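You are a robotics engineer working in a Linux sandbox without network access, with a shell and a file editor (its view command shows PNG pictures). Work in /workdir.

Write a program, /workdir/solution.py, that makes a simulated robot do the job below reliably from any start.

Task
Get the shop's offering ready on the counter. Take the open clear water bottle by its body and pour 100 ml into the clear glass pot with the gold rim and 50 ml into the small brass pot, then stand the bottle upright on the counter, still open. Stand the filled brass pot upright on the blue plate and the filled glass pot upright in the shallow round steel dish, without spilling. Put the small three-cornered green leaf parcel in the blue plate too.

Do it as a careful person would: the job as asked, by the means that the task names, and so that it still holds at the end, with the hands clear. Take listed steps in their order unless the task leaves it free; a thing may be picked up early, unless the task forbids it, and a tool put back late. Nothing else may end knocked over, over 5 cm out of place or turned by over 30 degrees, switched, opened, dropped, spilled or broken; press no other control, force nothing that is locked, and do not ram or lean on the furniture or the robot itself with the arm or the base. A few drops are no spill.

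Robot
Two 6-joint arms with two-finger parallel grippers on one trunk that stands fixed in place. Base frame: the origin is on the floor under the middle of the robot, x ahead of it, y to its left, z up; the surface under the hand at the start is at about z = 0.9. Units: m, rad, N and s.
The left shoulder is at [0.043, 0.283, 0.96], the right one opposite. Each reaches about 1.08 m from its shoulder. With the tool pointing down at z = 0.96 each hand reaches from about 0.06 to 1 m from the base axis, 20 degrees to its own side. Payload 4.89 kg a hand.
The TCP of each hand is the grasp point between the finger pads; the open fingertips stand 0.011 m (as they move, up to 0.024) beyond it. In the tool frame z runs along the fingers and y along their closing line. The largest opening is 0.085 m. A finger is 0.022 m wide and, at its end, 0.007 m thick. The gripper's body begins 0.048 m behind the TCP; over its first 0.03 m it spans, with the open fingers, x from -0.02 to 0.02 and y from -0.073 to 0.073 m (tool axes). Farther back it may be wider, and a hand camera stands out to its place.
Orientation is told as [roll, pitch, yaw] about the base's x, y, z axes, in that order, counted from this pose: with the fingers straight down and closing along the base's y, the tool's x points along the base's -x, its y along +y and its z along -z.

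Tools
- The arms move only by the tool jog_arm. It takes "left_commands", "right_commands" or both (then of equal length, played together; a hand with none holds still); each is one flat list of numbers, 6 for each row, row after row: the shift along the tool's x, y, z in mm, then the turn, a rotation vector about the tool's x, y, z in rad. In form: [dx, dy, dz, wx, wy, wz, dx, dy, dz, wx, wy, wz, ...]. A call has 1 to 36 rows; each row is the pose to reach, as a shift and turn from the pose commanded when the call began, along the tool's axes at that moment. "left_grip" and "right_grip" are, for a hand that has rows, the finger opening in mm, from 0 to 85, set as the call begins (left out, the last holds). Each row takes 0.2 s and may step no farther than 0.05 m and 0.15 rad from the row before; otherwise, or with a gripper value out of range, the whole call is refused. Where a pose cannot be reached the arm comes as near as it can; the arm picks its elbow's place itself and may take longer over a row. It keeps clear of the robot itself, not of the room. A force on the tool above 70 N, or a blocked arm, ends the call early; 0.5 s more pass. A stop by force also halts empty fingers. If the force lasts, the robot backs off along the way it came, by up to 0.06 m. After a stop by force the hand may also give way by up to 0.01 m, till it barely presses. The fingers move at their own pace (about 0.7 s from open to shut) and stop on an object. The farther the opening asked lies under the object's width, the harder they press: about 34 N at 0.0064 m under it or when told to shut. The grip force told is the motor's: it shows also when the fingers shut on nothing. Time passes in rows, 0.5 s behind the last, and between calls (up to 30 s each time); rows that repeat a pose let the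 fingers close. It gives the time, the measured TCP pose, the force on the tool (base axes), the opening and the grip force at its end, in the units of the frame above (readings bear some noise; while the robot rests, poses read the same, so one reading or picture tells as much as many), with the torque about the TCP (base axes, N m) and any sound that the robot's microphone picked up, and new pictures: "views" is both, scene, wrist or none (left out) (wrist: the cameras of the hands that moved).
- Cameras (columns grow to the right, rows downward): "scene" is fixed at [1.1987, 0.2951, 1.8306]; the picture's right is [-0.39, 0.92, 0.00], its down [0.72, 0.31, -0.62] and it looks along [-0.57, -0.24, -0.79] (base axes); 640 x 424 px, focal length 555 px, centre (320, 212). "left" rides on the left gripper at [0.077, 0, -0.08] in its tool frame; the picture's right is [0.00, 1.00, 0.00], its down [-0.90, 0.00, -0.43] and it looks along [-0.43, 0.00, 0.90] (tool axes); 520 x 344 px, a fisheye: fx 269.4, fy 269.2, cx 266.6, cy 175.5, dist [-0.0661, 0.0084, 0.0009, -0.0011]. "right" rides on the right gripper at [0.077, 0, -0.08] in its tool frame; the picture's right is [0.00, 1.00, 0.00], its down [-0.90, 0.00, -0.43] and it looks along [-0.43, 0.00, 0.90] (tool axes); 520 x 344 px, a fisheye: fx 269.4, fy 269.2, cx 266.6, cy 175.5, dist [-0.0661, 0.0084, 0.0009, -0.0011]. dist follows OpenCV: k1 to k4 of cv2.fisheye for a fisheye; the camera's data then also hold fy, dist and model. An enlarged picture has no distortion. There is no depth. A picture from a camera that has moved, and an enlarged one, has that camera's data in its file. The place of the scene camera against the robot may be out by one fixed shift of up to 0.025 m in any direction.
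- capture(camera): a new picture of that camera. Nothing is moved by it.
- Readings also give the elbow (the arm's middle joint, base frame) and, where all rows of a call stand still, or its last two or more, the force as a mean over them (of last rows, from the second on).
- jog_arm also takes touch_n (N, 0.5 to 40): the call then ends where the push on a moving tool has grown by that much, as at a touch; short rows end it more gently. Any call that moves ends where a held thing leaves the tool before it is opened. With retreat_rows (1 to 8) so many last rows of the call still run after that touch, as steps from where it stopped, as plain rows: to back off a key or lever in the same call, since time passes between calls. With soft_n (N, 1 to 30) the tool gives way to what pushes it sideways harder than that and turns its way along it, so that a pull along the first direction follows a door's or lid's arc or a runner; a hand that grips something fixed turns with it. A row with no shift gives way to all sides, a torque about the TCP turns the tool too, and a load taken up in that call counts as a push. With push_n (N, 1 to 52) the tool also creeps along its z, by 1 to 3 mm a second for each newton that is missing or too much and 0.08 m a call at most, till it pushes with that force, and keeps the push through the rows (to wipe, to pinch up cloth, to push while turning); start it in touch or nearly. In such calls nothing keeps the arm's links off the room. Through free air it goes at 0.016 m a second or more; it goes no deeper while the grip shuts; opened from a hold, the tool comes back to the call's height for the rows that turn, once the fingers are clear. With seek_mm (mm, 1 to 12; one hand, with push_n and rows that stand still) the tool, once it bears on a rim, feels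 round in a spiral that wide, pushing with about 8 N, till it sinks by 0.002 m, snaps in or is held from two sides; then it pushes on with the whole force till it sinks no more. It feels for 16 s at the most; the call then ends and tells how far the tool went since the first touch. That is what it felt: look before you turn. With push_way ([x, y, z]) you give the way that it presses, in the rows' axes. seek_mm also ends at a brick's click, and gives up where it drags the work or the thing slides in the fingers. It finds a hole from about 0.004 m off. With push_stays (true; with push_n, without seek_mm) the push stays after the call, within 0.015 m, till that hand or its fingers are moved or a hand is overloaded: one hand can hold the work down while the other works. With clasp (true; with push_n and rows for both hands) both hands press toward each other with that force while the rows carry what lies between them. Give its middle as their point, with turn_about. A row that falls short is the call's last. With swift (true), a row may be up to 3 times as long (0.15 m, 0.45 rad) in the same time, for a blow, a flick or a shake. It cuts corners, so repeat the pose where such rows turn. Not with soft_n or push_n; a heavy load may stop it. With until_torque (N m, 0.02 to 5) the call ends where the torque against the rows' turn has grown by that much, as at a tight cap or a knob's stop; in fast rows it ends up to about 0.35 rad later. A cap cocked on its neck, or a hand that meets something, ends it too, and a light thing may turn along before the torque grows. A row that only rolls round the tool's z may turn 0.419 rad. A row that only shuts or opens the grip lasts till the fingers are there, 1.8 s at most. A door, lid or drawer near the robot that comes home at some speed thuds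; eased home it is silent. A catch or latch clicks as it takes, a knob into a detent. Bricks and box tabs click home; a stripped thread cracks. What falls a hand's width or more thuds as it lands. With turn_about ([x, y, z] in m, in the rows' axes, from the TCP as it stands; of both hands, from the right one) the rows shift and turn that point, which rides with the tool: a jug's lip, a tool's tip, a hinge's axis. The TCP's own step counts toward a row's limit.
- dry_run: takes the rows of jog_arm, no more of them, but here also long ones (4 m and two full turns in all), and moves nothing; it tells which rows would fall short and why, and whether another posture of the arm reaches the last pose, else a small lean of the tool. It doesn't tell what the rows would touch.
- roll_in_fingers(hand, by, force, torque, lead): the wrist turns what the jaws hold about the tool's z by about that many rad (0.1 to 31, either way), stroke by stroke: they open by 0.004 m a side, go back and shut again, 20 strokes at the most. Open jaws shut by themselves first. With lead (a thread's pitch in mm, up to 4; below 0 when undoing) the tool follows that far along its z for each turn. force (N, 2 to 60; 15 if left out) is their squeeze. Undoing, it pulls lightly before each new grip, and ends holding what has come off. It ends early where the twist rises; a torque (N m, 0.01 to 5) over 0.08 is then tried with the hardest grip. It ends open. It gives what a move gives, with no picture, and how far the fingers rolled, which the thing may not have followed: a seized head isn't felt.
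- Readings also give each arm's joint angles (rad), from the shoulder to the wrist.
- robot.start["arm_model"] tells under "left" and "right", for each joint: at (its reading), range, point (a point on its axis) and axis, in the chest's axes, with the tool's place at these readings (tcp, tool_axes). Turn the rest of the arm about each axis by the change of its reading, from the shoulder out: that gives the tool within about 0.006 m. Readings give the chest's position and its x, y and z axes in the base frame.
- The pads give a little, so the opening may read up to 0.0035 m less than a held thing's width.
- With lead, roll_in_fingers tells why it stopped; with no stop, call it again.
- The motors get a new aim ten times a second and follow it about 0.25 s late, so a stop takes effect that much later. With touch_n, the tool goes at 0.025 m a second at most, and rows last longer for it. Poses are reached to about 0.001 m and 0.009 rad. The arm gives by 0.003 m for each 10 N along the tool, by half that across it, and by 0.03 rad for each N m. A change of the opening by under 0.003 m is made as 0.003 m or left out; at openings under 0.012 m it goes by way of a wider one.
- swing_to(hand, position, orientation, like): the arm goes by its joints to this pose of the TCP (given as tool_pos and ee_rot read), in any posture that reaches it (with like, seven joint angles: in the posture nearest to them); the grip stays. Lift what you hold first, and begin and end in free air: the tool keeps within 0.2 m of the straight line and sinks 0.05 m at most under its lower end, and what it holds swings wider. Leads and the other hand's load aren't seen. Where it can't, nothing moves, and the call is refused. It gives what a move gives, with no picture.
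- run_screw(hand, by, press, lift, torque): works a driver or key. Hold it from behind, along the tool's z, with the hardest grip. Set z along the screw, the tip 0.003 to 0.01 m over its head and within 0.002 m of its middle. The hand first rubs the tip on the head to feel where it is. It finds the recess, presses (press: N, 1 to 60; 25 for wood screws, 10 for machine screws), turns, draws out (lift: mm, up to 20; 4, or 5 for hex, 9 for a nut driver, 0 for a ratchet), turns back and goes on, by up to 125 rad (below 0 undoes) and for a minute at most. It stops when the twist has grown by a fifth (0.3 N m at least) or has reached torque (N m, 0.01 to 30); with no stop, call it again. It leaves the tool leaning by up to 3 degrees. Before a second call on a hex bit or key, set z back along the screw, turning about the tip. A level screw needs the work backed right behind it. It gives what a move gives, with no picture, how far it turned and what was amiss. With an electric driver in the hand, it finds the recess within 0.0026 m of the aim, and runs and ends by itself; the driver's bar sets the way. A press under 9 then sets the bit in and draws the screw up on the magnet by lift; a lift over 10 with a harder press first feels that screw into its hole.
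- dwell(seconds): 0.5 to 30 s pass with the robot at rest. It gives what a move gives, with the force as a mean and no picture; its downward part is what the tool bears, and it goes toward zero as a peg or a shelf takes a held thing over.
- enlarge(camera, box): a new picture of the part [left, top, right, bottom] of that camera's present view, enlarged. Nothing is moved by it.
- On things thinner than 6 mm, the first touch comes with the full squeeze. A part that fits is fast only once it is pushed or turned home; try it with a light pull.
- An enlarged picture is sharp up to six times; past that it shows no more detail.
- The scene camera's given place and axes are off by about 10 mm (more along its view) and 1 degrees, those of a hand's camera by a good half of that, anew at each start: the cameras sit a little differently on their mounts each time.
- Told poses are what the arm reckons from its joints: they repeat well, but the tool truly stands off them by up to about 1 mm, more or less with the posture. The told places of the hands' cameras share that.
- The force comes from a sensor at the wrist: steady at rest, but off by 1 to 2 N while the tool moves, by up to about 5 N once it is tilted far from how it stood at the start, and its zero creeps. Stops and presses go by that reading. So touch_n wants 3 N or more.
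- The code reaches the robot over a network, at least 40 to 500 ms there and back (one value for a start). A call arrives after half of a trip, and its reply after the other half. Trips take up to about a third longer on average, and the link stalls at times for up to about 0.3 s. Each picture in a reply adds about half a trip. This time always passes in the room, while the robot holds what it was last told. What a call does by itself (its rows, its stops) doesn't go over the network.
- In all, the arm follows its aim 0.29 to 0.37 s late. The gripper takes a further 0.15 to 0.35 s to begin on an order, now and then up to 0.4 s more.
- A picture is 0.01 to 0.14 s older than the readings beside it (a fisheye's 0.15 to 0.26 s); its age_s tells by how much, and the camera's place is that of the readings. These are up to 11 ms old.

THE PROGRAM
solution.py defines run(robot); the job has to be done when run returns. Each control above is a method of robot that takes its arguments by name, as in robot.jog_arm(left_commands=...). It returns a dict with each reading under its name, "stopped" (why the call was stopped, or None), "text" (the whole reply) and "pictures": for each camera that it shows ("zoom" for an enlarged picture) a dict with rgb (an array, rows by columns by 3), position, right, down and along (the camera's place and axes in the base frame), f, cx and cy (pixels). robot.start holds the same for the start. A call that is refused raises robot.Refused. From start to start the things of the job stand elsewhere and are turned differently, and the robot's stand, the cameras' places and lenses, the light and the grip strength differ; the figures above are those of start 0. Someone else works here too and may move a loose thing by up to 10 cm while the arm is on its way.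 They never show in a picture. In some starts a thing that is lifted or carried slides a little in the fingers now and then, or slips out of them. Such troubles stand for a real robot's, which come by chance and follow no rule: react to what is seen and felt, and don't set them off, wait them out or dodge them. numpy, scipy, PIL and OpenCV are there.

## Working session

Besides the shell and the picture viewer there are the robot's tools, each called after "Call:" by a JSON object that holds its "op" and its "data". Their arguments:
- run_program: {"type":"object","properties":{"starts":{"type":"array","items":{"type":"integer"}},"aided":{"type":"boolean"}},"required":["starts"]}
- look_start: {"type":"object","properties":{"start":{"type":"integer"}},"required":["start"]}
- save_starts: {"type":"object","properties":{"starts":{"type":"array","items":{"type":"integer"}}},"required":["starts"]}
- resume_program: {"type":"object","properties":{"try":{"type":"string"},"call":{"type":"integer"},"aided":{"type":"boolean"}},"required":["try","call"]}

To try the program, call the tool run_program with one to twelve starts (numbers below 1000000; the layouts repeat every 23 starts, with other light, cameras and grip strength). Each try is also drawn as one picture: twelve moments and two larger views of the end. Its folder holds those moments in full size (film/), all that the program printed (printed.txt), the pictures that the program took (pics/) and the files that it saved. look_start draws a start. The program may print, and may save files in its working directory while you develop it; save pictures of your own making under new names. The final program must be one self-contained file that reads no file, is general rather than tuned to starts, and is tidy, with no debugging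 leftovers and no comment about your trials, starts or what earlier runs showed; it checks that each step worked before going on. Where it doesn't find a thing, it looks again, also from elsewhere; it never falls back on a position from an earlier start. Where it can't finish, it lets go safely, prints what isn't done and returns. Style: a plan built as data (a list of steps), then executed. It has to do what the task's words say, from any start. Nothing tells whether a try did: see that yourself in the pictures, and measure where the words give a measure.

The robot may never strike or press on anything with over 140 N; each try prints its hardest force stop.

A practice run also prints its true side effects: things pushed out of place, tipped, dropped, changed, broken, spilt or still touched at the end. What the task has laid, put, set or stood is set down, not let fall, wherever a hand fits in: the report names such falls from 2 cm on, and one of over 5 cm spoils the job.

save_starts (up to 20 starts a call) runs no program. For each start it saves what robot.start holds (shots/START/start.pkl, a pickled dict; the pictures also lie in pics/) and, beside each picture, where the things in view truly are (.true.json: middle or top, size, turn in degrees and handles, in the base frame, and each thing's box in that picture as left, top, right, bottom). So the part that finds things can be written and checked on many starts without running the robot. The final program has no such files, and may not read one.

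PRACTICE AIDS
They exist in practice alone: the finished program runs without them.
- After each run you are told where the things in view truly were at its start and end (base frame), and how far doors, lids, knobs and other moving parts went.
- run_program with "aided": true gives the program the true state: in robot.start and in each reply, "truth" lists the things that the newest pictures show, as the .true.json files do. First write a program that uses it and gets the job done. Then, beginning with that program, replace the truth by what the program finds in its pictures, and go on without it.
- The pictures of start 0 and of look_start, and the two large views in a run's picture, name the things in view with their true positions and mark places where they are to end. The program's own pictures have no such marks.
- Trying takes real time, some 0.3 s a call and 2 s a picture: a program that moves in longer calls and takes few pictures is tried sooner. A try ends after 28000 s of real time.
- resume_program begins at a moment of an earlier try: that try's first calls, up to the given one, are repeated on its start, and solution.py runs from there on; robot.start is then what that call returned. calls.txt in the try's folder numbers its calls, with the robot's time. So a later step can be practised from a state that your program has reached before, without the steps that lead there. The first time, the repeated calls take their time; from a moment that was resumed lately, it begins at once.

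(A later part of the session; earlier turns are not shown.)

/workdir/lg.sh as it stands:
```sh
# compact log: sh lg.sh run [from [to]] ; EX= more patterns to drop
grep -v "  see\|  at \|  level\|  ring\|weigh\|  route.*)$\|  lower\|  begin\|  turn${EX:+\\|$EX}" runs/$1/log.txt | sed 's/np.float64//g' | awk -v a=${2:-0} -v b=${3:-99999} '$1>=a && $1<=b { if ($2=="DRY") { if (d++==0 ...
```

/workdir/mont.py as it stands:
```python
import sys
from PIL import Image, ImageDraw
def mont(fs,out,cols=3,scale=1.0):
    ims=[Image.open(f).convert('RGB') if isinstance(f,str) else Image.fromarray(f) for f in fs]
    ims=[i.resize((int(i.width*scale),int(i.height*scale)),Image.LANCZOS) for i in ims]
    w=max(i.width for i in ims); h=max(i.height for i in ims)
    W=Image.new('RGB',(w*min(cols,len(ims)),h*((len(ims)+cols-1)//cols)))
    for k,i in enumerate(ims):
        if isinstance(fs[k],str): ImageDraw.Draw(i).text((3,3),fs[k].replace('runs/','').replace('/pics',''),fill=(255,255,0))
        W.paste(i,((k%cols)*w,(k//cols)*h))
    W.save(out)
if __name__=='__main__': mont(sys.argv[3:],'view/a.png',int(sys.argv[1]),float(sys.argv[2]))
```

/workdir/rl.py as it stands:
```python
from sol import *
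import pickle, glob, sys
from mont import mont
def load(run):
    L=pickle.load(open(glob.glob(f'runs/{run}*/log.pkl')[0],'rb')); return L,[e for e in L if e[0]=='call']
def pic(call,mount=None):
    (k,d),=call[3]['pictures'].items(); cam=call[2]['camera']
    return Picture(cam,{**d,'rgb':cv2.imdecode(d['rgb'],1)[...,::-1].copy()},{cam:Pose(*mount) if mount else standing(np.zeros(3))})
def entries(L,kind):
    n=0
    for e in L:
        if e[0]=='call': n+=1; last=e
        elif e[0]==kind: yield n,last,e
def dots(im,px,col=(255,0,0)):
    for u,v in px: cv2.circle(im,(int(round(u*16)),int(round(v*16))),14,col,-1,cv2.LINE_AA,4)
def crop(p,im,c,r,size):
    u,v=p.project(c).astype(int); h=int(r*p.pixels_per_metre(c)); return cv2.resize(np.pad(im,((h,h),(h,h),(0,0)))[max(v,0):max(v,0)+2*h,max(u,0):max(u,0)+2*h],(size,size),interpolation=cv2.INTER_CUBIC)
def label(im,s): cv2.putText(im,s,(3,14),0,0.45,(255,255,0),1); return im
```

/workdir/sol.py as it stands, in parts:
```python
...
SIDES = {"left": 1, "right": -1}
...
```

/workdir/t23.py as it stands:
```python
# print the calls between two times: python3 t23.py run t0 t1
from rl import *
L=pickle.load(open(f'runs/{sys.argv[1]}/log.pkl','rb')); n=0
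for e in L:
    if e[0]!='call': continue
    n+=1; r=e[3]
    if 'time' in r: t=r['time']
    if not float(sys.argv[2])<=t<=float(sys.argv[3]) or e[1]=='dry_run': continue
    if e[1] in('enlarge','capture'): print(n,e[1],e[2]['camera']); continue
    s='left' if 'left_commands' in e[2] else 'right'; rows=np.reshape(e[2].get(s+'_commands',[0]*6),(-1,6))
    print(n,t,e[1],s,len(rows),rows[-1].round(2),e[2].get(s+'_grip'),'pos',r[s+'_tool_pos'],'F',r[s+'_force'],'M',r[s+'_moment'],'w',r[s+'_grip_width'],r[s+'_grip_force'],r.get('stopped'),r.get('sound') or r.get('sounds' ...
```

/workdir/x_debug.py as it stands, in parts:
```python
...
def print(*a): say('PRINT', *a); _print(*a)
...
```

View /workdir/view/a.png

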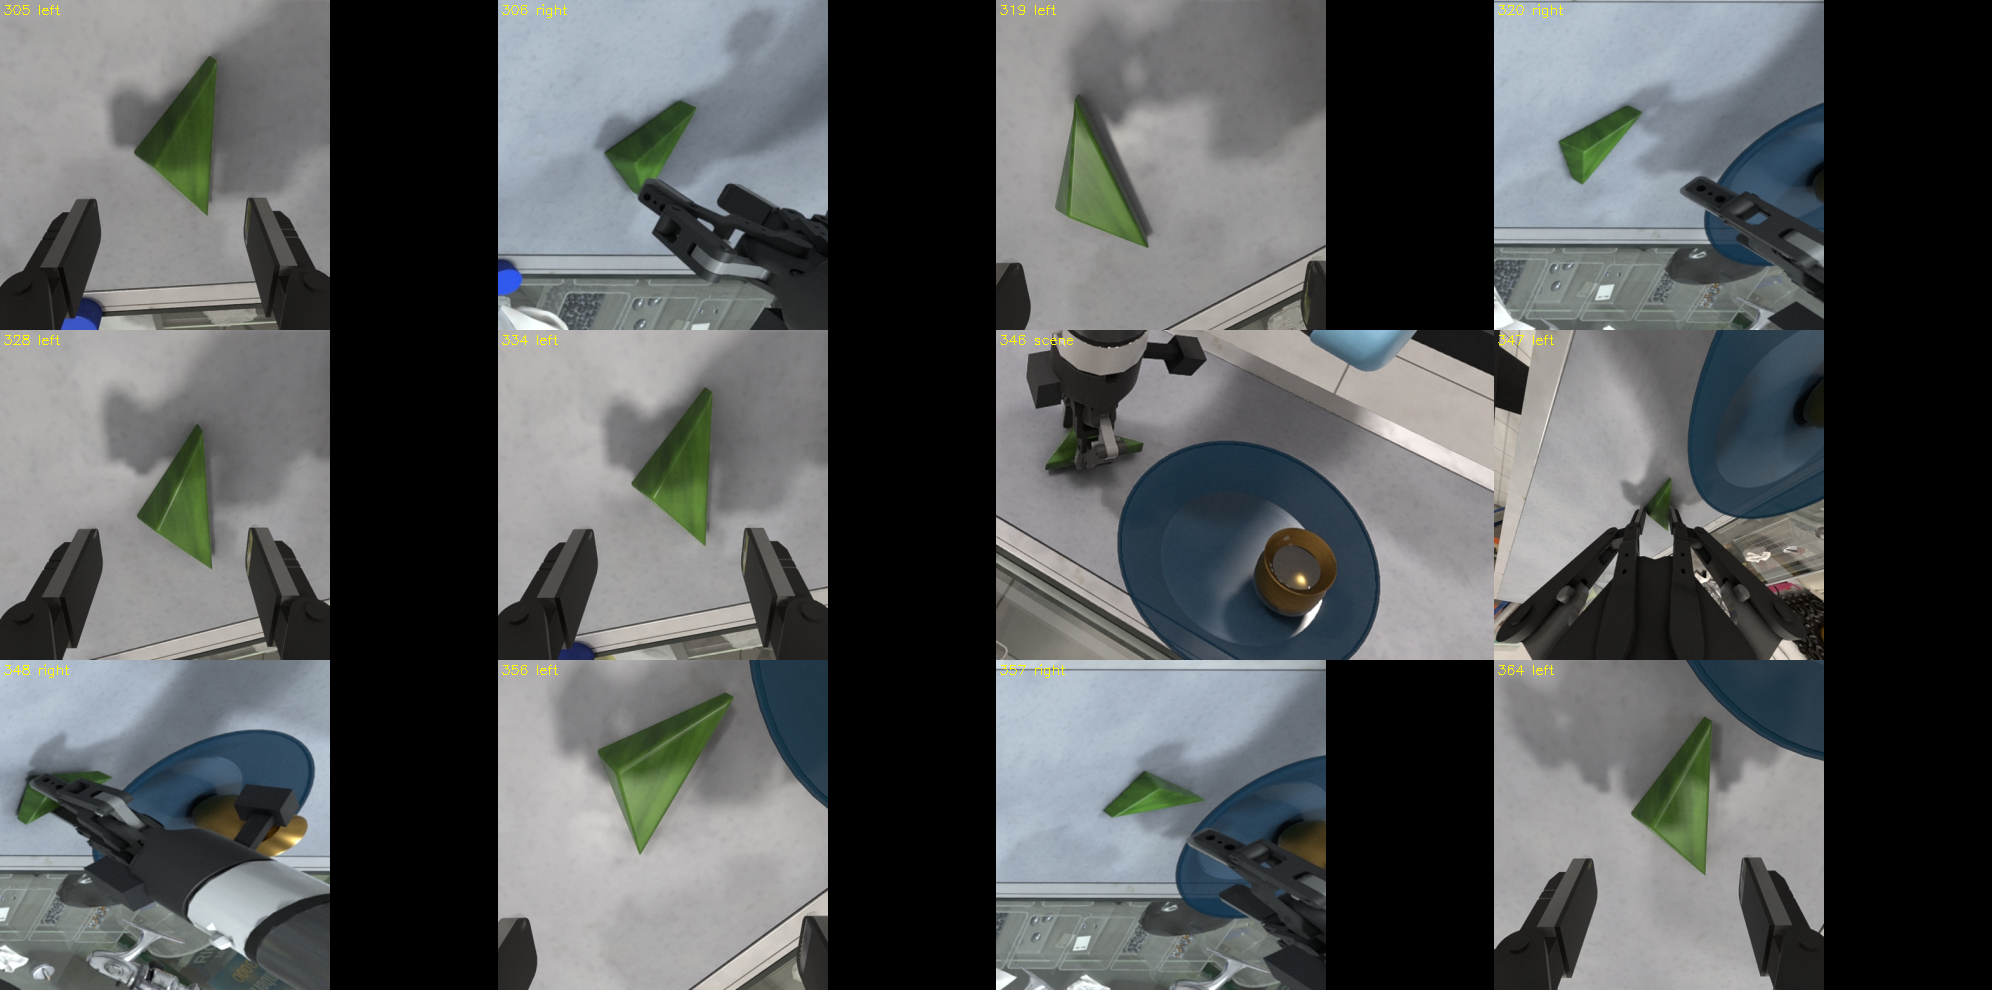

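```bash
cd /workdir && sh lg.sh 016_start1006 290 460; python3 t23.py 016_start1006 335 400 | cut -c1-230
```

```text
 293.1 STEP stand the glass pot in the dish
 320.3 SEIZED right glass pot 0.0624 22.3
 326.1 LANDED glass pot slide 5.1
 352.0 SEIZED right glass pot 0.0636 22.3
 355.6 STOP stopped in row 10 (right hand): the held thing left the tool; the commanded pose is now the measured one
 355.6 PRINT stand the glass pot in the dish: stopped in row 10 (right hand): the held thing left the tool; the commanded pose is now the measured one
 360.0 UNSEEN glass pot
 360.0 SEARCH ['glass pot'] missing []
 383.4 SEIZED right glass pot 0.0624 22.7
 390.4 LANDED glass pot slide 5.0
 395.4 STEP put the parcel in the plate
 424.9 SEIZED left parcel 0.0368 22.7
 432.9 LANDED parcel slide 9.4
 440.7 LANDED parcel slide 5.4
 445.9 STEP clear the hands and check the offering
262 337.0 jog_arm right 5 [ 0.3   0.99 20.    0.   -0.    0.26] None pos [0.64, -0.326, 1.023] F [0.0, -0.8, 0.7] M [0.1, -0.02, 0.03] w 0.0848 0.1 None  
263 338.7 jog_arm right 4 [0. 0. 0. 0. 0. 0.] 85.0 pos [0.64, -0.326, 1.023] F [-0.2, -0.8, 0.9] M [0.1, -0.04, 0.03] w 0.0848 0.0 None  
264 enlarge right
265 enlarge left
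266 341.0 jog_arm right 2 [-0.03  0.31  0.    0.   -0.    0.  ] None pos [0.6405, -0.3252, 1.0228] F [-0.1, -1.4, -0.3] M [0.17, -0.02, 0.02] w 0.0848 0.0 None  
267 347.5 jog_arm right 28 [ 0.27  0.11 55.    0.    0.    0.  ] None pos [0.64, -0.3251, 0.9681] F [0.5, -1.3, 0.3] M [0.19, 0.06, 0.01] w 0.0848 0.0 None  
268 349.8 jog_arm right 4 [0. 0. 0. 0. 0. 0.] 0.0 pos [0.6405, -0.3251, 0.9694] F [-0.3, -1.7, 3.1] M [0.21, 0.02, 0.0] w 0.066 22.0 None  
269 352.0 jog_arm right 3 [-0.06 -0.02 -8.6   0.    0.    0.  ] None pos [0.6401, -0.3253, 0.9759] F [0.6, -0.7, -2.0] M [0.1, 0.07, 0.02] w 0.0636 22.3 None  
270 enlarge scene
272 355.6 jog_arm right 11 [-69.75 -96.94 -30.63  -0.     0.    -0.27] None pos [0.6788, -0.4285, 1.0078] F [-0.1, -0.6, 0.7] M [0.06, 0.0, 0.04] w 0.0148 0.1 stopped in row 10 (right hand): the held thing left the tool; the comma
273 358.1 jog_arm right 4 [0. 0. 0. 0. 0. 0.] 85.0 pos [0.6788, -0.4286, 1.0076] F [-0.3, -1.1, 0.5] M [0.13, -0.03, 0.03] w 0.0852 0.1 None  
274 360.0 jog_arm right 5 [  0.14   0.07 -70.     0.     0.     0.  ] None pos [0.6789, -0.4287, 1.0781] F [0.7, -1.8, 0.4] M [0.23, 0.09, 0.02] w 0.0852 0.1 None  
275 enlarge right
276 enlarge scene
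277 enlarge left
278 capture scene
279 capture left
280 capture right
281 enlarge right
282 enlarge left
283 enlarge scene
284 enlarge right
285 enlarge left
286 366.4 jog_arm left 2 [-0.1  0.2  0.3  0.   0.   0. ] None pos [0.3999, 0.4199, 1.3003] F [0.2, 0.2, -0.2] M [-0.05, 0.01, -0.01] w 0.078 0.0 None  
288 368.6 jog_arm right 5 [29.92 66.76 55.13  0.   -0.   -0.28] None pos [0.6504, -0.3612, 1.0228] F [0.5, -1.2, 0.1] M [0.13, 0.07, 0.01] w 0.0852 0.1 None  
289 370.3 jog_arm right 4 [0. 0. 0. 0. 0. 0.] 85.0 pos [0.6504, -0.3612, 1.0228] F [0.5, -1.2, 0.3] M [0.14, 0.05, 0.01] w 0.0852 0.0 None  
290 enlarge right
291 enlarge left
292 372.5 jog_arm right 2 [ 0.24 -0.02 -0.2   0.    0.    0.  ] None pos [0.6505, -0.3611, 1.0229] F [0.7, -0.7, 0.2] M [0.07, 0.07, 0.01] w 0.0852 0.1 None  
293 379.1 jog_arm right 28 [-0.27  0.   55.    0.    0.    0.  ] None pos [0.65, -0.3611, 0.9676] F [-0.3, -0.9, 0.2] M [0.1, -0.04, 0.02] w 0.0852 0.1 None  
294 381.2 jog_arm right 4 [0. 0. 0. 0. 0. 0.] 0.0 pos [0.6503, -0.3611, 0.9698] F [-0.4, -1.1, 2.7] M [0.13, 0.0, 0.04] w 0.0656 20.9 None  
295 383.4 jog_arm right 3 [ 0.02 -0.02 -8.2   0.    0.    0.  ] None pos [0.6504, -0.3612, 0.9753] F [0.4, -1.0, -2.4] M [0.12, 0.06, 0.02] w 0.0624 22.7 None  
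296 enlarge scene
298 387.5 jog_arm right 11 [ -13.91 -106.7   -31.56   -0.     -0.      0.26] None pos [0.6912, -0.4609, 1.0076] F [-0.1, -1.3, -1.6] M [0.15, -0.02, 0.02] w 0.0624 22.2 None  
299 390.4 jog_arm right 18 [ 0.   0.1 50.6  0.   0.   0. ] None pos [0.6914, -0.461, 0.977] F [0.5, -0.8, -1.0] M [0.08, 0.09, 0.01] w 0.0624 21.9 stopped in row 11 (right hand): the force on the tool changed by as much as was ask
300 enlarge right
301 enlarge left
302 393.5 jog_arm right 4 [0. 0. 0. 0. 0. 0.] 85.0 pos [0.6914, -0.461, 0.9773] F [0.6, -0.7, 0.9] M [0.09, 0.1, 0.02] w 0.0852 0.0 None  
303 395.4 jog_arm right 5 [  0.    -0.14 -70.     0.     0.     0.  ] None pos [0.6911, -0.4604, 1.0474] F [0.3, -1.2, -0.1] M [0.15, 0.01, 0.0] w 0.0852 0.1 None  
304 enlarge right
305 enlarge scene
306 enlarge right
307 enlarge left
308 enlarge scene
309 enlarge scene
310 enlarge left
311 enlarge scene
```

```bash
cd /workdir && cat src/e_water.py src/f_eyes.py
```

```text
# ---------------------------------------------------------------------------------------------
# Water
# ---------------------------------------------------------------------------------------------

MOUTH_Z = KINDS["bottle"].height
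SLICES = np.arange(0.0025, MOUTH_Z, 0.001)
BORE = np.interp(SLICES, [0.0, 0.2, 0.215, 0.262], [0.032, 0.032, 0.029, 0.0118])
FILLS = np.cumsum(np.pi * BORE ** 2) * 1e3
LIP = np.array([0.0128, 0.0, MOUTH_Z])
SILL = 0.0011                           # water begins to run when it stands so far above the lip
WEIR_HEAD, WEIR_FLOW = 0.005, 11.7      # ml/s at this head; the flow goes with the head's square
FLOW_LAG = 0.72                         # seconds from a row to the change of the stream
ML_WEIGHT = 0.00981
WEIGH_ERROR, LEVEL_ERROR = 1.2, 2.0     # ml
LEAST_EXCESS, CALM_EXCESS = 24.0, 72.0  # ml above the sill, for a thin and for a full stream
BLIND_SECONDS = 3.5                     # from a tilt to the earliest stop that rests on weighing
FORESIGHT = 5.0                         # seconds for which a pour is reckoned ahead
LEAST_TURN = 0.007                      # rad; the joints do not follow less
BACK_STEP = 0.11                        # rad in a row, when the bottle is taken back


def upright_volume(level):
    """Millilitres in the upright bottle at a water level."""
    return float(np.interp(level, SLICES + 0.0005, FILLS))


def upright_level(volume):
    return float(np.interp(volume, FILLS, SLICES + 0.0005))


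def tilted_volume(tilt, head):
    """Millilitres in the tilted bottle when the water stands `head` above the sill."""
    tilt = np.asarray(tilt)[..., None]
    shore = BORE[-1] + ((SLICES - MOUTH_Z) * np.cos(tilt) - SILL - head) / np.sin(tilt)
    shore = np.clip(shore / BORE, -1, 1)
    return 1e3 * np.sum(BORE ** 2 * (np.arccos(shore) - shore * np.sqrt(1 - shore ** 2)), -1)


def brim_tilt(volume):
    """The tilt at which the water begins to run."""
    return brentq(lambda tilt: tilted_volume(tilt, 0.0) - volume, 0.5, 2.2)


def water_level(picture, bottle):
    """Height of the water above the bottle's foot, and the share of its shoreline that was seen."""
    levels = np.arange(0.04, 0.225, 0.0002)
    shores = (np.interp(levels, SLICES, BORE)[:, None, None] * circle(1, 0, 72)
              + bottle.apply(levels[:, None, None] * UP))
    aside = unit(np.cross(UP, bottle.p - picture.pose.p))
    scores = [picture.edge_share(shores + shift * aside, 1.5) for shift in np.arange(-7, 8) * 0.0005]
    scores = gaussian_filter1d(np.max(scores, 0), 1.0)
    return levels[scores.argmax()], scores.max()


class Meter:
    """Follows a pour with a cloud of guesses, which are sifted by the bottle's weight and level.

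    The force sensor's zero creeps, and jumps whenever the arm moves, so only readings at one tilt
    can be compared; what runs out in between follows from the flow law.
    """

    def __init__(self, volume, count=4000):
        self.random = np.random.default_rng(1)
        self.tilt, self.time = 0.0, 0.0
        self.volume = volume + 9.0 * self.random.standard_t(4, count)
        self.rate = WEIR_FLOW * (1 + 0.12 * self.random.standard_normal(count))
        self.poured = np.zeros(count)
        self.zero, self.weighed = None, None

    def noise(self, size):
        return size * self.random.standard_normal(len(self.poured))

    def sift(self, misses):
        """Keep the guesses by how well they explain a reading; misses are in standard errors."""
        weights = (1 + misses ** 2 / 6) ** -3.5
        kept = self.random.choice(len(weights), len(weights), p=weights / weights.sum())
        self.volume, self.rate, self.poured = self.volume[kept], self.rate[kept], self.poured[kept]
        return kept

    def begin(self, time, tilt):
        """The bottle has come to a tilt at which nothing runs yet."""
        self.time, self.tilt, self.zero = time, tilt, None
        self.volume = self.volume + self.noise(3.0)
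        self.poured = np.mean(self.poured) + self.noise(min(np.std(self.poured), LEVEL_ERROR))

    def wait(self, time, tilt):
        """Let the water run until `time`, while the bottle turns evenly to `tilt`."""
        count = max(1, int(np.ceil((time - self.time) / 0.05)))
        step = max(time - self.time, 0.0) / count
        tilts = self.tilt + (tilt - self.tilt) * (np.arange(count) + 0.5) / count
        for brim, full in zip(tilted_volume(tilts, 0.0), tilted_volume(tilts, WEIR_HEAD)):
            out = step * self.rate * np.clip((self.volume - brim) / (full - brim), 0, 3) ** 2
            self.volume, self.poured = self.volume - out, self.poured + out
        self.tilt, self.time = tilt, max(time, self.time)

    def turn(self, start, tilt):
        """The bottle is turned in two rows that begin at `start`."""
        self.wait(start + FLOW_LAG, self.tilt)
        self.wait(self.time + 2 * ROW_SECONDS, tilt)
        self.zero = None

    def stop(self, start):
        """The bottle is taken back in rows that begin at `start`."""
        self.wait(start + FLOW_LAG, self.tilt)
        self.wait(self.time + ROW_SECONDS, self.tilt - BACK_STEP)

    def weigh(self, time, tilt, force):
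        self.wait(time, tilt)
        reading = force / ML_WEIGHT
        if self.zero is None:
            self.zero = reading - self.poured + self.noise(WEIGH_ERROR)
        else:
            zero = self.zero + self.noise(1.1 * np.sqrt(time - self.weighed))
            self.zero = zero[self.sift((reading - zero - self.poured) / WEIGH_ERROR)]
        slid = self.random.random(len(self.poured)) < 0.02
        self.volume = self.volume + self.noise(np.where(slid, 20.0, 0.7))
        self.weighed = time

    def gauge(self, poured):
        """Take in what the fall of the water level tells."""
        self.poured = self.poured + self.noise(1.0)
        self.sift((poured - self.poured) / LEVEL_ERROR)
        gap = poured - np.mean(self.poured)
        self.poured = self.poured + gap - np.clip(gap, -LEVEL_ERROR, LEVEL_ERROR)

    def forecast(self, start, seconds, tilt=None):
        """What some guesses end with if the bottle, first turned to `tilt`, is held so long."""
        future = copy(self)
        future.volume, future.rate, future.poured = (
            values[:300] for values in (self.volume, self.rate, self.poured))
        if tilt:
            future.turn(start, tilt)
        future.stop(start + seconds)
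        return future.poured

    def next_tilt(self, start, wanted):
        """The greatest tilt that gives a calm stream and leaves time to weigh before stopping."""
        volume = np.mean(self.volume)
        low, high = (brim_tilt(volume - excess) for excess in (LEAST_EXCESS, CALM_EXCESS))
        for tilt in np.arange(high, low, -0.002):
            if np.quantile(self.forecast(start, BLIND_SECONDS, tilt), 0.9) < wanted:
                return tilt
        return low

    def seconds_left(self, start, wanted):
        """For how long the bottle is yet to be held as it is. Too much cannot be taken back."""
        for seconds in np.arange(0.0, FORESIGHT, ROW_SECONDS):
            if np.quantile(self.forecast(start, seconds + ROW_SECONDS / 2), 0.9) > wanted + 2:
                return seconds
        return FORESIGHT


# ---------------------------------------------------------------------------------------------
# Looking
# ---------------------------------------------------------------------------------------------

CAMERAS = ("scene", "left", "right")
MOUNT_ERRORS = np.repeat([[0.014, 0.012], [0.006, 0.007], [0.006, 0.007]], 3, 1)    # m, rad
BEARING_ERROR = 0.0006
NUDGE = 0.13            # how far round about a thing is sought that has left its place
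GLIMPSE = 0.38          # the quality of fit that is enough for a thing at its known place

# A thing's mark as one camera saw it: `point` is in the camera's frame, `place` in the base frame.
Sighting = namedtuple("Sighting", "camera told point range_error quality place")


class Target(namedtuple("Target", "points steepness")):
    """Points to be seen, by a camera that looks down on them with a sine of `steepness` or more."""

    def share(self, view, spheres):
        """The share of the points that a camera shows past the spheres."""
        eye = view.pose.p
        spheres = spheres[length(spheres[:, :3] - eye) > spheres[:, 3]]
        rays, centres = self.points - eye, spheres[:, :3] - eye
        along = np.clip(rays @ centres.T / length(rays)[:, None] ** 2, 0, 1)
        clear = np.all(length(along[..., None] * rays[:, None] - centres) > spheres[:, 3], 1)
        steep = -unit(rays.mean(0))[2] > self.steepness
        return steep * np.mean(clear & view.shows(self.points, border=6))


def mark_target(name, place):
    return Target(place.apply(circle(*KINDS[name].mark, 16)), 0.1 if name == "bottle" else 0.4)


def neck_target(bottle):
    """The ring of the held bottle, which tells as much from any side."""
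    return Target(mark_target("bottle", bottle).points, -1.0)


def shore_target(bottle, volume):
    return Target(bottle.apply(circle(BORE[0], upright_level(volume), 16)), 0.1)


@dataclass
class Landmark:
    """The mark of a thing for as long as it stays in one place."""
    point: np.ndarray
    sightings: list = field(default_factory=list)


def miss_function(sightings):
    """A function of mounts and points: how far these miss the sightings, in standard errors."""
    cameras = [CAMERAS.index(sighting.camera) for sighting in sightings]
    eyes = np.array([sighting.told.p for sighting in sightings])
    axes = np.array([sighting.told.R for sighting in sightings])
    seen = np.array([sighting.point for sighting in sightings])
    errors = np.array([sighting.range_error for sighting in sightings]) * length(seen)
    rays = unit(seen)

    def misses(mounts, points):
        turns = Rotation.from_rotvec(mounts[:, 3:]).as_matrix()[cameras]
        local = np.einsum("nij,ni->nj", axes, points - eyes) - mounts[cameras, :3]
        off = np.einsum("nij,ni->nj", turns, local) - seen
        beyond = np.sum(off * rays, -1)
        return np.c_[(off - beyond[:, None] * rays) / BEARING_ERROR, beyond / errors]

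    return misses


def slid(hold, angle, slide):
    """The bottle's pose in the tool after it has turned between the pads and slid along itself."""
    return Pose(np.zeros(3), turn(angle * Y)) @ hold @ standing(slide * UP)


class Eyes:
    """Finds the things, keeps their places, and calibrates the cameras by them."""

    def __init__(self, link, hands):
        self.link, self.hands = link, hands
        self.corrections = np.zeros((3, 6))
        self.mounts = {camera: standing(np.zeros(3)) for camera in CAMERAS}
        pictures = link.readings["pictures"]
        self.first = {camera: Picture(camera, pictures[camera], self.mounts) for camera in CAMERAS}
        self.rides = {side: hands[side].pose.inverse() @ self.first[side].told for side in hands}
        self.tolerance = 0.03       # a thing seen farther than this from its place has moved
        self.landmarks = []
        self.current = {}           # the landmark of each thing that stands where it was seen
        self.places = {}            # the pose of each thing that is not held

    def view(self, camera, tool=None):
        """A camera as it stands now, or at another pose of its hand; the pixels are old."""
        view = copy(self.first[camera])
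        if camera in self.hands:
            view.told = (tool or self.hands[camera].pose) @ self.rides[camera]
        return view

    def capture(self, camera):
        reply = self.link.call("capture", camera=camera)
        return Picture(camera, reply["pictures"][camera], self.mounts)

    def enlarge(self, camera, centre, radius):
        view = self.view(camera)
        half = max(radius * view.pixels_per_metre(centre), 36)
        half *= np.array([1.5 if camera == "scene" else 1.0, 1.0])
        middle = view.project(centre)
        box = np.r_[np.maximum(middle - half, 0), np.minimum(middle + half, view.rgb.shape[1::-1])]
        reply = self.link.call("enlarge", camera=camera, box=[int(side) for side in box])
        return Picture(camera, reply["pictures"]["zoom"], self.mounts)

    def blockers(self, on_bottle=False, but=None):
        """Spheres over what may hide a thing; the bottle does not hide itself."""
        spheres = [hand.spheres(loaded=not on_bottle) for hand in self.hands.values() if hand is not but]
        if "bottle" in self.places and not on_bottle:
            spheres.append(thing_spheres("bottle", self.places["bottle"]))
        return np.concatenate(spheres)

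    def cameras_for(self, target, on_bottle=False, least=0.25):
        """The cameras that have a target in view, the best one first."""
        spheres = self.blockers(on_bottle)
        views = {camera: self.view(camera) for camera in CAMERAS}
        shares = {camera: target.share(view, spheres) for camera, view in views.items()}
        return sorted((camera for camera in shares if shares[camera] >= least), key=lambda camera:
                      length(views[camera].pose.p - target.points[0]) / shares[camera] ** 4)

    def sight(self, camera, name, spot):
        """Look closely for a thing at a spot; gives a sighting or None."""
        kind = KINDS[name]
        reach = 0.012 + self.tolerance
        picture = self.enlarge(camera, spot + kind.middle, kind.radius + reach + 0.005)
        fit = detect(picture, name, spot, reach)
        eye, mark = picture.pose.p, fit.pose.apply(kind.middle)
        point = eye + (mark - eye) * (spot[2] + kind.mark[1] - eye[2]) / (mark - eye)[2]
        place = Pose(point - kind.middle, fit.pose.R)
        slack = 2 * self.tolerance + 4 * kind.range_error * length(point - eye)
        if fit.quality < GLIMPSE or length(mark - point) > slack or length(place.p - spot) > 0.06:
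            return None
        seen = picture.pose.inverse().apply(mark)
        return Sighting(camera, picture.told, seen, kind.range_error, fit.quality, place)

    def look(self, name, elsewhere=None, most=2):
        """Look for a thing with up to `most` cameras; tells whether it was seen.

        At its known place, a glimpse of a part of it will do.
        """
        spot = self.places[name].p if elsewhere is None else elsewhere
        plain, glimpsed = [], False
        for camera in self.cameras_for(mark_target(name, standing(spot)), name == "bottle"):
            sighting = self.sight(camera, name, spot) if len(plain) < most else None
            if sighting and sighting.quality >= KINDS[name].least_quality:
                plain.append(sighting)
            elif sighting and elsewhere is None:
                glimpsed |= length(sighting.place.p - spot) < 0.008
        if plain:
            self.record(name, sorted(plain, key=lambda sighting: -sighting.quality))
        return bool(plain) or glimpsed

    def search(self, names, area=None):
        """Seek things in new pictures, in an area or round their places; gives those not found."""
        pictures = [self.capture(camera) for camera in CAMERAS]
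        missing = []
        for name in names:
            x, y, z = self.places[name].p if name in self.places else (0, 0, COUNTER_Z)
            within = area or (x - NUDGE, x + NUDGE, y - NUDGE, y + NUDGE)
            places = candidates(pictures, name, within, z, slack=self.tolerance / 3, count=4)
            if not any(self.look(name, place, most=3) for place in places if self.vacant(name, place)):
                missing.append(name)
        return missing

    def vacant(self, name, place):
        """Whether a place is not taken by another thing that could pass for this one."""
        double = {"dish": "plate", "glass pot": "brass pot", "brass pot": "glass pot"}.get(name)
        return double not in self.places or length(self.places[double].p - place) > 0.04

    def record(self, name, sightings):
        landmark = self.current.get(name)
        staying = []
        if landmark:
            misses = miss_function(sightings)(self.corrections, landmark.point)
            staying = [sighting for sighting, miss in zip(sightings, misses)
                       if length(miss[:3]) * BEARING_ERROR < self.tolerance]
        if not staying:
            landmark = self.current[name] = Landmark(sightings[0].place.apply(KINDS[name].middle))
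            self.landmarks.append(landmark)
        sightings = staying or sightings
        landmark.sightings += [new for new in sightings if all(
            length(new.told.p - old.told.p) > 0.01 for old in landmark.sightings)]
        self.places[name] = sightings[0].place
        self.calibrate()

    def calibrate(self):
        """Fit the cameras' mounts and the landmarks' places to all the sightings."""
        owners = [i for i, landmark in enumerate(self.landmarks) for _ in landmark.sightings]
        misses = miss_function([s for landmark in self.landmarks for s in landmark.sightings])
        points = np.array([landmark.point for landmark in self.landmarks])

        def unpack(values):
            return values[:18].reshape(3, 6), np.c_[values[18:].reshape(-1, 2), points[:, 2]]

        def residuals(values):
            corrections, marks = unpack(values)
            return np.r_[misses(corrections, marks[owners]).ravel(),
                         (corrections / MOUNT_ERRORS).ravel()]

        start = np.r_[self.corrections.ravel(), points[:, :2].ravel()]
        self.corrections, points = unpack(least_squares(
            residuals, start, loss="soft_l1", f_scale=1.5, x_scale=1e-3, max_nfev=12).x)
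        for camera, correction in zip(CAMERAS, self.corrections):
            self.mounts[camera] = Pose(correction[:3], turn(correction[3:]))
        for landmark, point in zip(self.landmarks, points):
            landmark.point = point
        for name, landmark in self.current.items():
            self.places[name] = Pose(landmark.point - KINDS[name].middle, self.places[name].R)

    def forget(self, name, place=None):
        """A thing has been picked up, or let go at about `place`."""
        self.current.pop(name, None)
        self.places.pop(name, None)
        if place:
            self.places[name] = place

    def sight_ring(self, camera, hand):
        """Find the ring on the neck of the held bottle, which may have turned or slid."""
        tool = hand.pose
        picture = self.enlarge(camera, hand.load.apply(KINDS["bottle"].middle - 0.01 * UP), 0.065)
        guesses = [tool @ slid(hand.hold, angle, slide) for angle, slide
                   in product(np.arange(-0.27, 0.27, 0.009), np.arange(-0.04, 0.017, 0.002))]
        centre, quality = match_ring(picture, guesses)
        seen = picture.pose.inverse().apply(centre)
        return Sighting(camera, picture.told, seen, 1.0, quality, None) if quality > 0.22 else None

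    def check_hold(self, hand):
        """Measure anew how the bottle sits in the fingers; gives the error of its height."""
        tool, ring = hand.pose, KINDS["bottle"].middle
        cameras = self.cameras_for(neck_target(hand.load), on_bottle=True)
        sightings = list(filter(None, (self.sight_ring(camera, hand) for camera in cameras)))
        if not sightings:
            raise Trouble("the neck of the held bottle is not to be seen")
        misses = miss_function(sightings)

        def residuals(values):
            point = (tool @ slid(hand.hold, *values)).apply(ring)
            return np.r_[misses(self.corrections, point).ravel(), values / [0.05, 0.008]]

        fit = least_squares(residuals, np.zeros(2), x_scale=[0.01, 0.001])
        hand.hold = slid(hand.hold, *fit.x)
        return np.sqrt(np.linalg.inv(fit.jac.T @ fit.jac)[1, 1])

    def volume(self, bottle, expected):
        """Millilitres in the upright bottle by its water level, or None if that is not seen."""
        volumes, weights = [], []
        shore = shore_target(bottle, expected)
        for camera in self.cameras_for(shore, on_bottle=True):
            picture = self.enlarge(camera, shore.points.mean(0), 0.07)
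            level, quality = water_level(picture, bottle)
            if quality > 0.42:
                steepness = unit(picture.pose.p - bottle.apply(level * UP))[2]
                volumes.append(upright_volume(level))
                weights.append((1 - steepness ** 2) ** 2)
        if not volumes or np.ptp(volumes) > 25:
            return None
        return float(np.average(volumes, weights=weights))
```

```bash
cd /workdir && ls; cat t19.py | head -60; grep -h "LANDED" runs/01[456]_start*/log.txt | awk '{print $3,$4,$5,$6}' | sort | awk '{k=$1; a[k]=a[k]" "$NF} END{for(k in a) print k":"a[k]}'; grep -h "LANDED glass" runs/015_start*/log.txt | awk '{printf "%s ",$NF}'
```

```text
build.sh
dev.py
dev.sh
dish.pkl
ed.py
exp1.py
exp2.py
exp3.py
exp4.py
exp5.py
exp6.py
exp7.py
lg.sh
lib.py
mont.py
pics
rl.py
runs
shots
sights.pkl
sol.py
solution.py
src
src_015
start0
t1.py
t10.py
t11.py
t12.py
t13.py
t14.py
t15.py
t16.py
t17.py
t18.py
t19.py
t2.py
t20.py
t21.py
t22.py
t23.py
t24.py
t25.py
t26.py
t27.py
t28.py
t29.py
t3.py
t30.py
t31.py
t32.py
t4.py
t5.py
t6.py
t7.py
t8.py
t9.py
view
views.pkl
x_common.py
x_debug.py
# fit the flow model to logged doses (runs 014+): python3 t19.py 014 015
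from t16 import *
def prep(ep):
    ev=ep['ev']; al=np.array([e[3] for e in ev]); ep['ag']=ag=np.linspace(al.min()-.01,al.max()+.01,30); ep['b']=tilted_volume(ag,0.); ep['f']=tilted_volume(ag,.005)
def sim(ep,off,rate,power,lag,lagb,full_=False):
    ev=ep['ev']; T=[ev[0][1]-1]; A=[ev[0][3]]
    for k,e in enumerate(ev):
        if e[0]=='turn':
            fin=k+1==len(ev); nxt=ev[k+1][3] if not fin and ev[k+1][0]=='weigh' else e[3]; l=lagb if fin else lag
            T+=[max(e[1]+l,T[-1]+.01)]; T+=[T[-1]+e[2]]; A+=[A[-1],nxt]
    ts=np.unique(np.r_[np.arange(T[0],T[-1],.1),np.concatenate([np.linspace(a,b,12) for a,b in zip(T[1::2],T[2::2])])]); a=np.interp((ts[1:]+ts[:-1])/2,T,A)
    brim=np.interp(a,ep['ag'],ep['b']); full=np.interp(a,ep['ag'],ep['f']); V=ep['before']+off; out=[V]
    for b,f,d in zip(brim.tolist(),full.tolist(),np.diff(ts).tolist()):
        V-=d*rate*(max(V-b,0)/(f-b))**power; out.append(V)
    p=out[0]-np.array(out); res=[]; seg=[]; segs=[]
    for e in ev[1:]+[('turn',)]:
        if e[0]=='weigh': seg.append((e[1],e[2]/.00981-np.interp(e[1],ts,p)))
        elif seg:
            t,y=np.array(seg).T; seg=[]; segs.append((y-y[0]).round(1)[1:].tolist())
            if len(t)>1:
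                K=1.1**2*np.eye(len(t))+1.2*np.minimum.outer(t-t[0],t-t[0]); D=np.diff(np.eye(len(t)),axis=0)
                res+=list(np.linalg.solve(np.linalg.cholesky(D@K@D.T),D@y))
    return (np.array(res),p[-1],segs)
def getall(args):
    eps=[e for a in args for r in sorted(glob.glob(f'runs/{a}*/log.pkl')) for e in episodes(r) if e['before'] and e.get('after') and not (e['run']=='012_start5' and e['before']<370) and e['ev'][-1][0]=='turn']
    for e in eps: prep(e)
    return eps
if __name__=='__main__':
    eps=getall([a for a in sys.argv[1:] if a!='-v']); runs=sorted({e['run'] for e in eps}); n=len(eps)
    def offs(x): return [x[5]+x[6]*(e['before']-450)/100+x[7+runs.index(e['run'])]+x[7+len(runs)+k] for k,e in enumerate(eps)]
    def res(x,show=False):
        o=[]
        for ep,off in zip(eps,offs(x)):
            r,p,segs=sim(ep,off,*x[:4]); d=(ep['before']-ep['after'])*x[4]; o+=list(r)+[(p-d)/1.7]
            if show: print(ep['run'],'V',round(ep['before']),'off',round(off),'model',round(p,1),'level',round(d,1),segs)
        return np.r_[o,(x[4]-1)/.03,(x[1]-2)/.1,x[7:7+len(runs)]/8,x[7+len(runs):]/4]
    x0=np.r_[11,2,.35,.35,1,0,0,np.zeros(len(runs)+n)]
    r=least_squares(res,x0,loss='soft_l1',f_scale=2,x_scale=np.r_[1,.1,.1,.1,.02,[5]*(len(x0)-5)],max_nfev=25)
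    print('rate,power,lag,lagback,scale,off,slope',r.x[:7].round(3),'+-',np.sqrt(np.diag(np.linalg.inv(r.jac.T@r.jac)))[:7].round(2),'runs',r.x[7:7+len(runs)].round(),'jitter',r.x[7+len(runs):].std().round(1),'cost',r.cost,len(r.fun)); res(r.x,'-v' in sys.argv)
parcel: 4.7 5.3 5.4 7.6 9.4 9.4
glass: 0.1 4.5 4.7 5.0 5.1 5.1 5.2 5.5
bottle: -2.5 0.4 0.9 1.1
brass: -0.1 -0.2 0.0 0.2 0.6 0.8 0.9 1.1
```

```bash
cd /workdir && cat x_debug.py; cat x_common.py | head -60; for d in runs/01[56]_start*; do echo "$d $(grep -E 'POURED' $d/log.txt | tail -1 | cut -c1-120) | $(grep -E 'VOLUME' $d/log.txt | awk '{printf "%.0f ",$3}')"; done
```

```text
# ---- development wrapper (not part of the final program) ----
import pickle, traceback, time as _time
TRUE = {'water bottle':'bottle','glass pot':'glass pot','brass pot':'brass pot','blue plate':'plate','parts dish':'dish','leaf parcel':'parcel','bottle cap':'cap'}
LOG = []; JOB = []; LINES = []
def say(*a):
    LINES.append(f"{JOB[0].link.time:6.1f} " + ' '.join(str(x) for x in a))
def truth(name):
    for t in JOB[0].link.readings.get('truth') or []:
        if TRUE.get(t['name']) == name: return t
def wrap(cls, name, after):
    f = getattr(cls, name)
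    def g(self, *a, **k):
        r = f(self, *a, **k); after(self, r, *a, **k); return r
    setattr(cls, name, g)
def _call(self, r, control, **a):
    LOG.append(('call', control, a, dict(r)))
    if control == 'dry_run' and 'every row' not in r['text']: say('DRY', r['text'][:230].replace('\n', ' | '))
    elif r.get('stopped') and 'touch_n' not in a: say('STOP', r['stopped'])
wrap(Link, 'call', _call)
_detect = detect; FIT = []
def detect(picture, name, near, reach):
    fit = _detect(picture, name, near, reach); FIT[:] = [picture, fit]; return fit
def _sight(self, r, camera, name, place, **k):
    picture, fit = FIT
    say('  see', name, camera, f'q{fit.quality:.2f}', (1e3 * ((r.place if r else fit.pose).p - place)).round().astype(int), ('' if r.quality >= KINDS[name].least_quality else 'GLIMPSE') if r else 'REJECT', f'#{sum(e[0]=="call" for e in LOG)}')
    LOG.append(('sight', name, camera, fit.quality, r is not None, tuple(fit.pose), tuple(picture.mounts[camera])))
wrap(Eyes, 'sight', _sight)
wrap(Eyes, 'look', lambda s, r, name, *a, **k: r or a or say('UNSEEN', name))
wrap(Job, 'land', lambda s, r, hand, place: say('LANDED', hand.held, f'slide {1e3*r:.1f}'))
wrap(Job, 'stayed', lambda s, r, name, *a: r or say('MOVED', name, s.places[name].p.round(3)))
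def _record(self, r, name, *a):
    t = truth(name)
    if t and name != 'parcel': say('  at', name, 'err', np.round(1e3 * (self.places[name].p[:2] - t['centre'][:2]), 1))
wrap(Eyes, 'record', _record)
wrap(Eyes, 'search', lambda s, r, names, area=None: say('SEARCH', names, 'missing', r))
def _hold(self, r, hand):
    LOG.append(('hold', tuple(hand.hold))); d = BOTTLE_HOLD.inverse() @ hand.hold; t = truth('bottle'); b = hand.pose @ hand.hold
    say('  hold turn', np.degrees(turn_vector(d.R))[1].round(2), 'ring', (1e3 * (d.apply([0, 0, .267]) - [0, 0, .267])).round(1), 'w', hand.opening, f'sd {1e3*r:.1f}', *(('err', (1e3 * (b.apply([0, 0, .1415]) - t['centre'])).round(1), round(np.degrees(np.arccos(min(1, b.R[2, 2]))), 1), t['tilt']) if t else ()))
wrap(Eyes, 'check_hold', _hold)
_ring = match_ring
def match_ring(picture, guesses):
    r = _ring(picture, guesses); say('  ring', picture.camera, round(r[1], 2), r[0].round(4), f'#{sum(e[0]=="call" for e in LOG)}'); return r
_level = water_level
def water_level(picture, bottle):
    r = _level(picture, bottle); say('  level', picture.camera, np.round(r, 4), round(upright_volume(r[0]), 1), f'#{sum(e[0]=="call" for e in LOG)}'); LOG.append(('level', picture.camera, r, tuple(bottle), tuple(picture.mounts[picture.camera]))); return r
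wrap(Eyes, 'volume', lambda s, r, *a: (say('VOLUME', r), LOG.append(('volume', r))))
wrap(Meter, 'begin', lambda s, r, t, tilt: (LOG.append(('meter', (float(s.volume.mean()), tilt, t))), say(f'  begin {np.degrees(tilt):.2f} poured {s.poured.mean():.1f}')))
def _state(s): return f'poured {s.poured.mean():.1f}+-{s.poured.std():.1f} excess {s.volume.mean()-tilted_volume(s.tilt,0.):.0f}+-{s.volume.std():.0f}'
wrap(Meter, 'weigh', lambda s, r, t, tilt, f: (LOG.append(('weigh', t, f)), say(f'  weigh {f:.2f} {np.degrees(tilt):.2f}', _state(s))))
wrap(Meter, 'turn', lambda s, r, t, tilt: len(s.poured) > 500 and (LOG.append(('turn', t, .4, tilt)), say(f'  turn {np.degrees(tilt):.2f}', _state(s))))
wrap(Meter, 'stop', lambda s, r, t: len(s.poured) > 500 and (LOG.append(('turn', t, .2, s.tilt)), say('  DOSE', _state(s))))
wrap(Meter, 'gauge', lambda s, r, p: say(f'  GAUGE {p:.1f} ->', _state(s)))
wrap(Job, 'face', lambda s, r, hand, pot, amount: say('STANCE', hand.side, pot, np.degrees(r[:2]).round(0), r.rise))
wrap(Job, 'seize', lambda s, r, hand, name, hold: say('SEIZED', hand.side, name, hand.opening, hand.reading('grip_force')))
wrap(Hand, 'lower', lambda s, r, *a: say('  lower', r, s.pose.p.round(4)))
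wrap(Planner, 'route', lambda s, r, hand, goal, **k: say('  route', hand.side, goal.p.round(2), r and (len(r), round(max(c.p[2] for c in r), 3))))
wrap(Job, '__init__', lambda s, r, robot: JOB.append(s))
_carry = carry_out
def carry_out(job, step):
    say('STEP', step.title); r = _carry(job, step); say('POURED', job.poured) if 'pour' in step.title else 0
    return r and step.title != globals().get('LAST')
_print = print
def print(*a): say('PRINT', *a); _print(*a)
_run = run
def run(robot):
    t0 = _time.time(), _time.process_time()
    try: _run(robot); say('REAL', round(_time.time() - t0[0]), 'CPU', round(_time.process_time() - t0[1]), 'PICS', sum(bool(e[0] == 'call' and e[3].get('pictures')) for e in LOG))
    except Exception: say(traceback.format_exc()); _print('CRASH', traceback.format_exc()[-400:])
    for e in LOG:
        if e[0] == 'call' and e[3].get('pictures'):
            e[3]['pictures'] = {c: {**d, 'rgb': cv2.imencode('.jpg', np.asarray(d['rgb'])[..., ::-1], [1, 96, cv2.IMWRITE_JPEG_SAMPLING_FACTOR, cv2.IMWRITE_JPEG_SAMPLING_FACTOR_444])[1]} for c, d in e[3]['pictures'].items()}
    open('log.txt', 'w').write('\n'.join(LINES) + '\n'); pickle.dump(LOG, open('log.pkl', 'wb'))

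import pickle
def things(r): return {x['name']:x for x in r['truth']}
def lookat(p,target):
    d=np.array(target)-p; R=tool_axes(azimuth(d),np.arctan2(-d[2],np.hypot(*d[:2]))+0.445)
    return Pose(np.array(p)-R@np.array([0.077,0,-0.08]),R)
MOUNTS={c:standing([0,0,0]) for c in('scene','left','right')}
def shot(link,cam): return Picture(cam,link.call('capture',camera=cam)['pictures'][cam],MOUNTS)
def zoom(link,pic,P,half):
    u,v=pic.project(np.array(P,float)); cam=pic.camera; W,H=(640,424) if cam=='scene' else (520,344); hw=half*(1.5 if cam=='scene' else 1)
    return Picture(cam,link.call('enlarge',camera=cam,box=[int(max(0,u-hw)),int(max(0,v-half)),int(min(W,u+hw)),int(min(H,v+half))])['pictures']['zoom'],MOUNTS)
runs/015_start1001  423.6 POURED {'glass pot': np.float64(102.4158511991654), 'brass pot': np.float64(48.95290201417044)} | 436 396 412 0 367 361 360 362 331 322 334 291 284 
runs/015_start1002  185.6 POURED {'glass pot': np.float64(98.83408450518377), 'brass pot': np.float64(47.50989466290963)} | 539 540 451 441 438 390 
runs/015_start1003  269.4 POURED {'glass pot': np.float64(97.16030003787387), 'brass pot': np.float64(50.85630646592142)} | 538 539 446 442 442 396 389 
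runs/015_start1004  213.9 POURED {'glass pot': np.float64(100.19023951047289), 'brass pot': np.float64(50.50924427409218)} | 446 446 350 344 337 286 
runs/015_start1005  228.5 POURED {'glass pot': np.float64(98.04643879937555), 'brass pot': np.float64(49.476400568743266)} | 507 501 423 406 403 403 362 352 
runs/015_start1006  207.1 POURED {'glass pot': np.float64(96.94846493287073), 'brass pot': np.float64(48.175083347985975)} | 523 524 426 431 386 384 
runs/015_start1007  221.5 POURED {'glass pot': np.float64(97.67269161100862), 'brass pot': np.float64(46.54228370151525)} | 573 573 482 476 480 437 434 435 
runs/015_start1008  198.4 POURED {'glass pot': np.float64(97.84157277464035), 'brass pot': np.float64(48.033542176210275)} | 456 451 359 354 357 309 
runs/015_start1009  145.3 POURED {'glass pot': np.float64(98.95850946067722), 'brass pot': np.float64(50.34504315752405)} | 568 569 470 467 415 
runs/015_start1010  207.7 POURED {'glass pot': np.float64(99.6318674961874), 'brass pot': np.float64(46.6780998430862)} | 430 428 336 327 327 280 
runs/016_start1001  252.0 POURED {'glass pot': np.float64(104.42869863357114), 'brass pot': np.float64(48.274577266235184)} | 437 438 333 331 285 283 282 
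runs/016_start1004  212.8 POURED {'glass pot': np.float64(97.79712665666517), 'brass pot': np.float64(46.83739556686817)} | 446 446 362 348 347 300 307 
runs/016_start1006  217.8 POURED {'glass pot': np.float64(97.88302241880595), 'brass pot': np.float64(47.12842148751688)} | 523 523 431 425 421 374 374 
runs/016_start1009  228.6 POURED {'glass pot': np.float64(96.81284372535642), 'brass pot': np.float64(48.28661702837975)} | 569 566 481 470 470 428 425 422 428 
```

```bash
cd /workdir && sed -e 's#(x\[4\]-1)/.03#(x[4]-1)/.2#' t19.py > t19b.py && time python3 t19b.py 014 015_start10{02,03,04,05,06,07,08,09,10} 016 2>&1 | tail -5
cat > t33.py <<'E'
# weight loss against level loss, from the force readings at the upright pose before and after each pour
from rl import *
rows=[]
for f in sorted(glob.glob('runs/01[456]_start*/log.pkl')):
    L=pickle.load(open(f,'rb')); vols=[]; reads=[]
    for e in L:
        if e[0]=='call' and e[1]=='jog_arm':
            r=e[3]
            for s in SIDES:
                if 0.058<r[s+'_grip_width']<0.068 and r[s+'_force'][2]<-2.6 and s+'_commands' in e[2] and not r['stopped']:
                    reads.append((r['time'],s,np.array(r[s+'_ee_rot']),r.get(s+'_mean force',r[s+'_force'])[2],np.array(r[s+'_tool_pos'])))
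            t=r['time']
        if e[0]=='volume' and e[1] and reads and t-reads[-1][0]<1e-6: vols.append((t,e[1],reads[-1]))
    for (t0,v0,r0),(t1,v1,r1) in zip(vols,vols[1:]):
        if v0-v1>25 and np.abs(r0[2]-r1[2]).max()<.1:
            same=lambda r,t:[x[3] for x in reads if t-12<x[0]<=t+.1 and np.abs(x[2]-r[2]).max()<.1]
            a,b=same(r0,t0),same(r1,t1); rows.append((v0-v1,(np.mean(b)-np.mean(a))/.00981,len(a),len(b)))
R=np.array(rows); print(R.round(0).tolist()); k=R[:,0]@R[:,1]/(R[:,0]@R[:,0]); print('scale',k,'+-',np.std(R[:,1]-k*R[:,0])/np.linalg.norm(R[:,0]))
E
python3 t33.py
```

```text
rate,power,lag,lagback,scale,off,slope [14.431  1.992  0.612  0.844  1.017 -5.788  1.379] +- [1.65 0.1  0.13 0.4  0.02 3.55 1.75] runs [ -5.  -2.   8.  -8.  -3.   3.  -3.  -7.  -6.   5.   6.   8.  -0. -10.
   6.   2.   6.] jitter 2.8 cost 234.26148941462935 442
[[88.0, 95.0, 4.0, 3.0], [46.0, 64.0, 4.0, 3.0], [95.0, 146.0, 4.0, 3.0], [48.0, 94.0, 4.0, 3.0], [79.0, 188.0, 4.0, 3.0], [56.0, 96.0, 4.0, 3.0], [83.0, 51.0, 1.0, 3.0], [43.0, 59.0, 4.0, 3.0], [43.0, 68.0, 3.0, 3.0], [89.0, 95.0, 3.0, 3.0], [48.0, 54.0, 3.0, 3.0], [93.0, 146.0, 3.0, 3.0], [46.0, 44.0, 3.0, 3.0], [96.0, 71.0, 4.0, 3.0], [78.0, 177.0, 3.0, 3.0], [41.0, 82.0, 3.0, 3.0], [97.0, 99.0, 3.0, 3.0], [45.0, 92.0, 3.0, 3.0], [91.0, 92.0, 3.0, 3.0], [42.0, 20.0, 3.0, 3.0], [93.0, 95.0, 3.0, 3.0], [49.0, 61.0, 3.0, 3.0], [100.0, 68.0, 3.0, 3.0], [52.0, 75.0, 3.0, 3.0], [91.0, 126.0, 3.0, 3.0], [47.0, 88.0, 3.0, 3.0], [106.0, 170.0, 1.0, 3.0], [46.0, 61.0, 3.0, 3.0], [84.0, 90.0, 4.0, 3.0], [92.0, 126.0, 3.0, 3.0], [47.0, 68.0, 3.0, 3.0], [85.0, 119.0, 3.0, 3.0], [42.0, 10.0, 3.0, 3.0]]
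scale 1.2865717993594017 +- 0.07943998432580958
real	0m25.752s
user	0m26.395s
sys	0m0.307s
```

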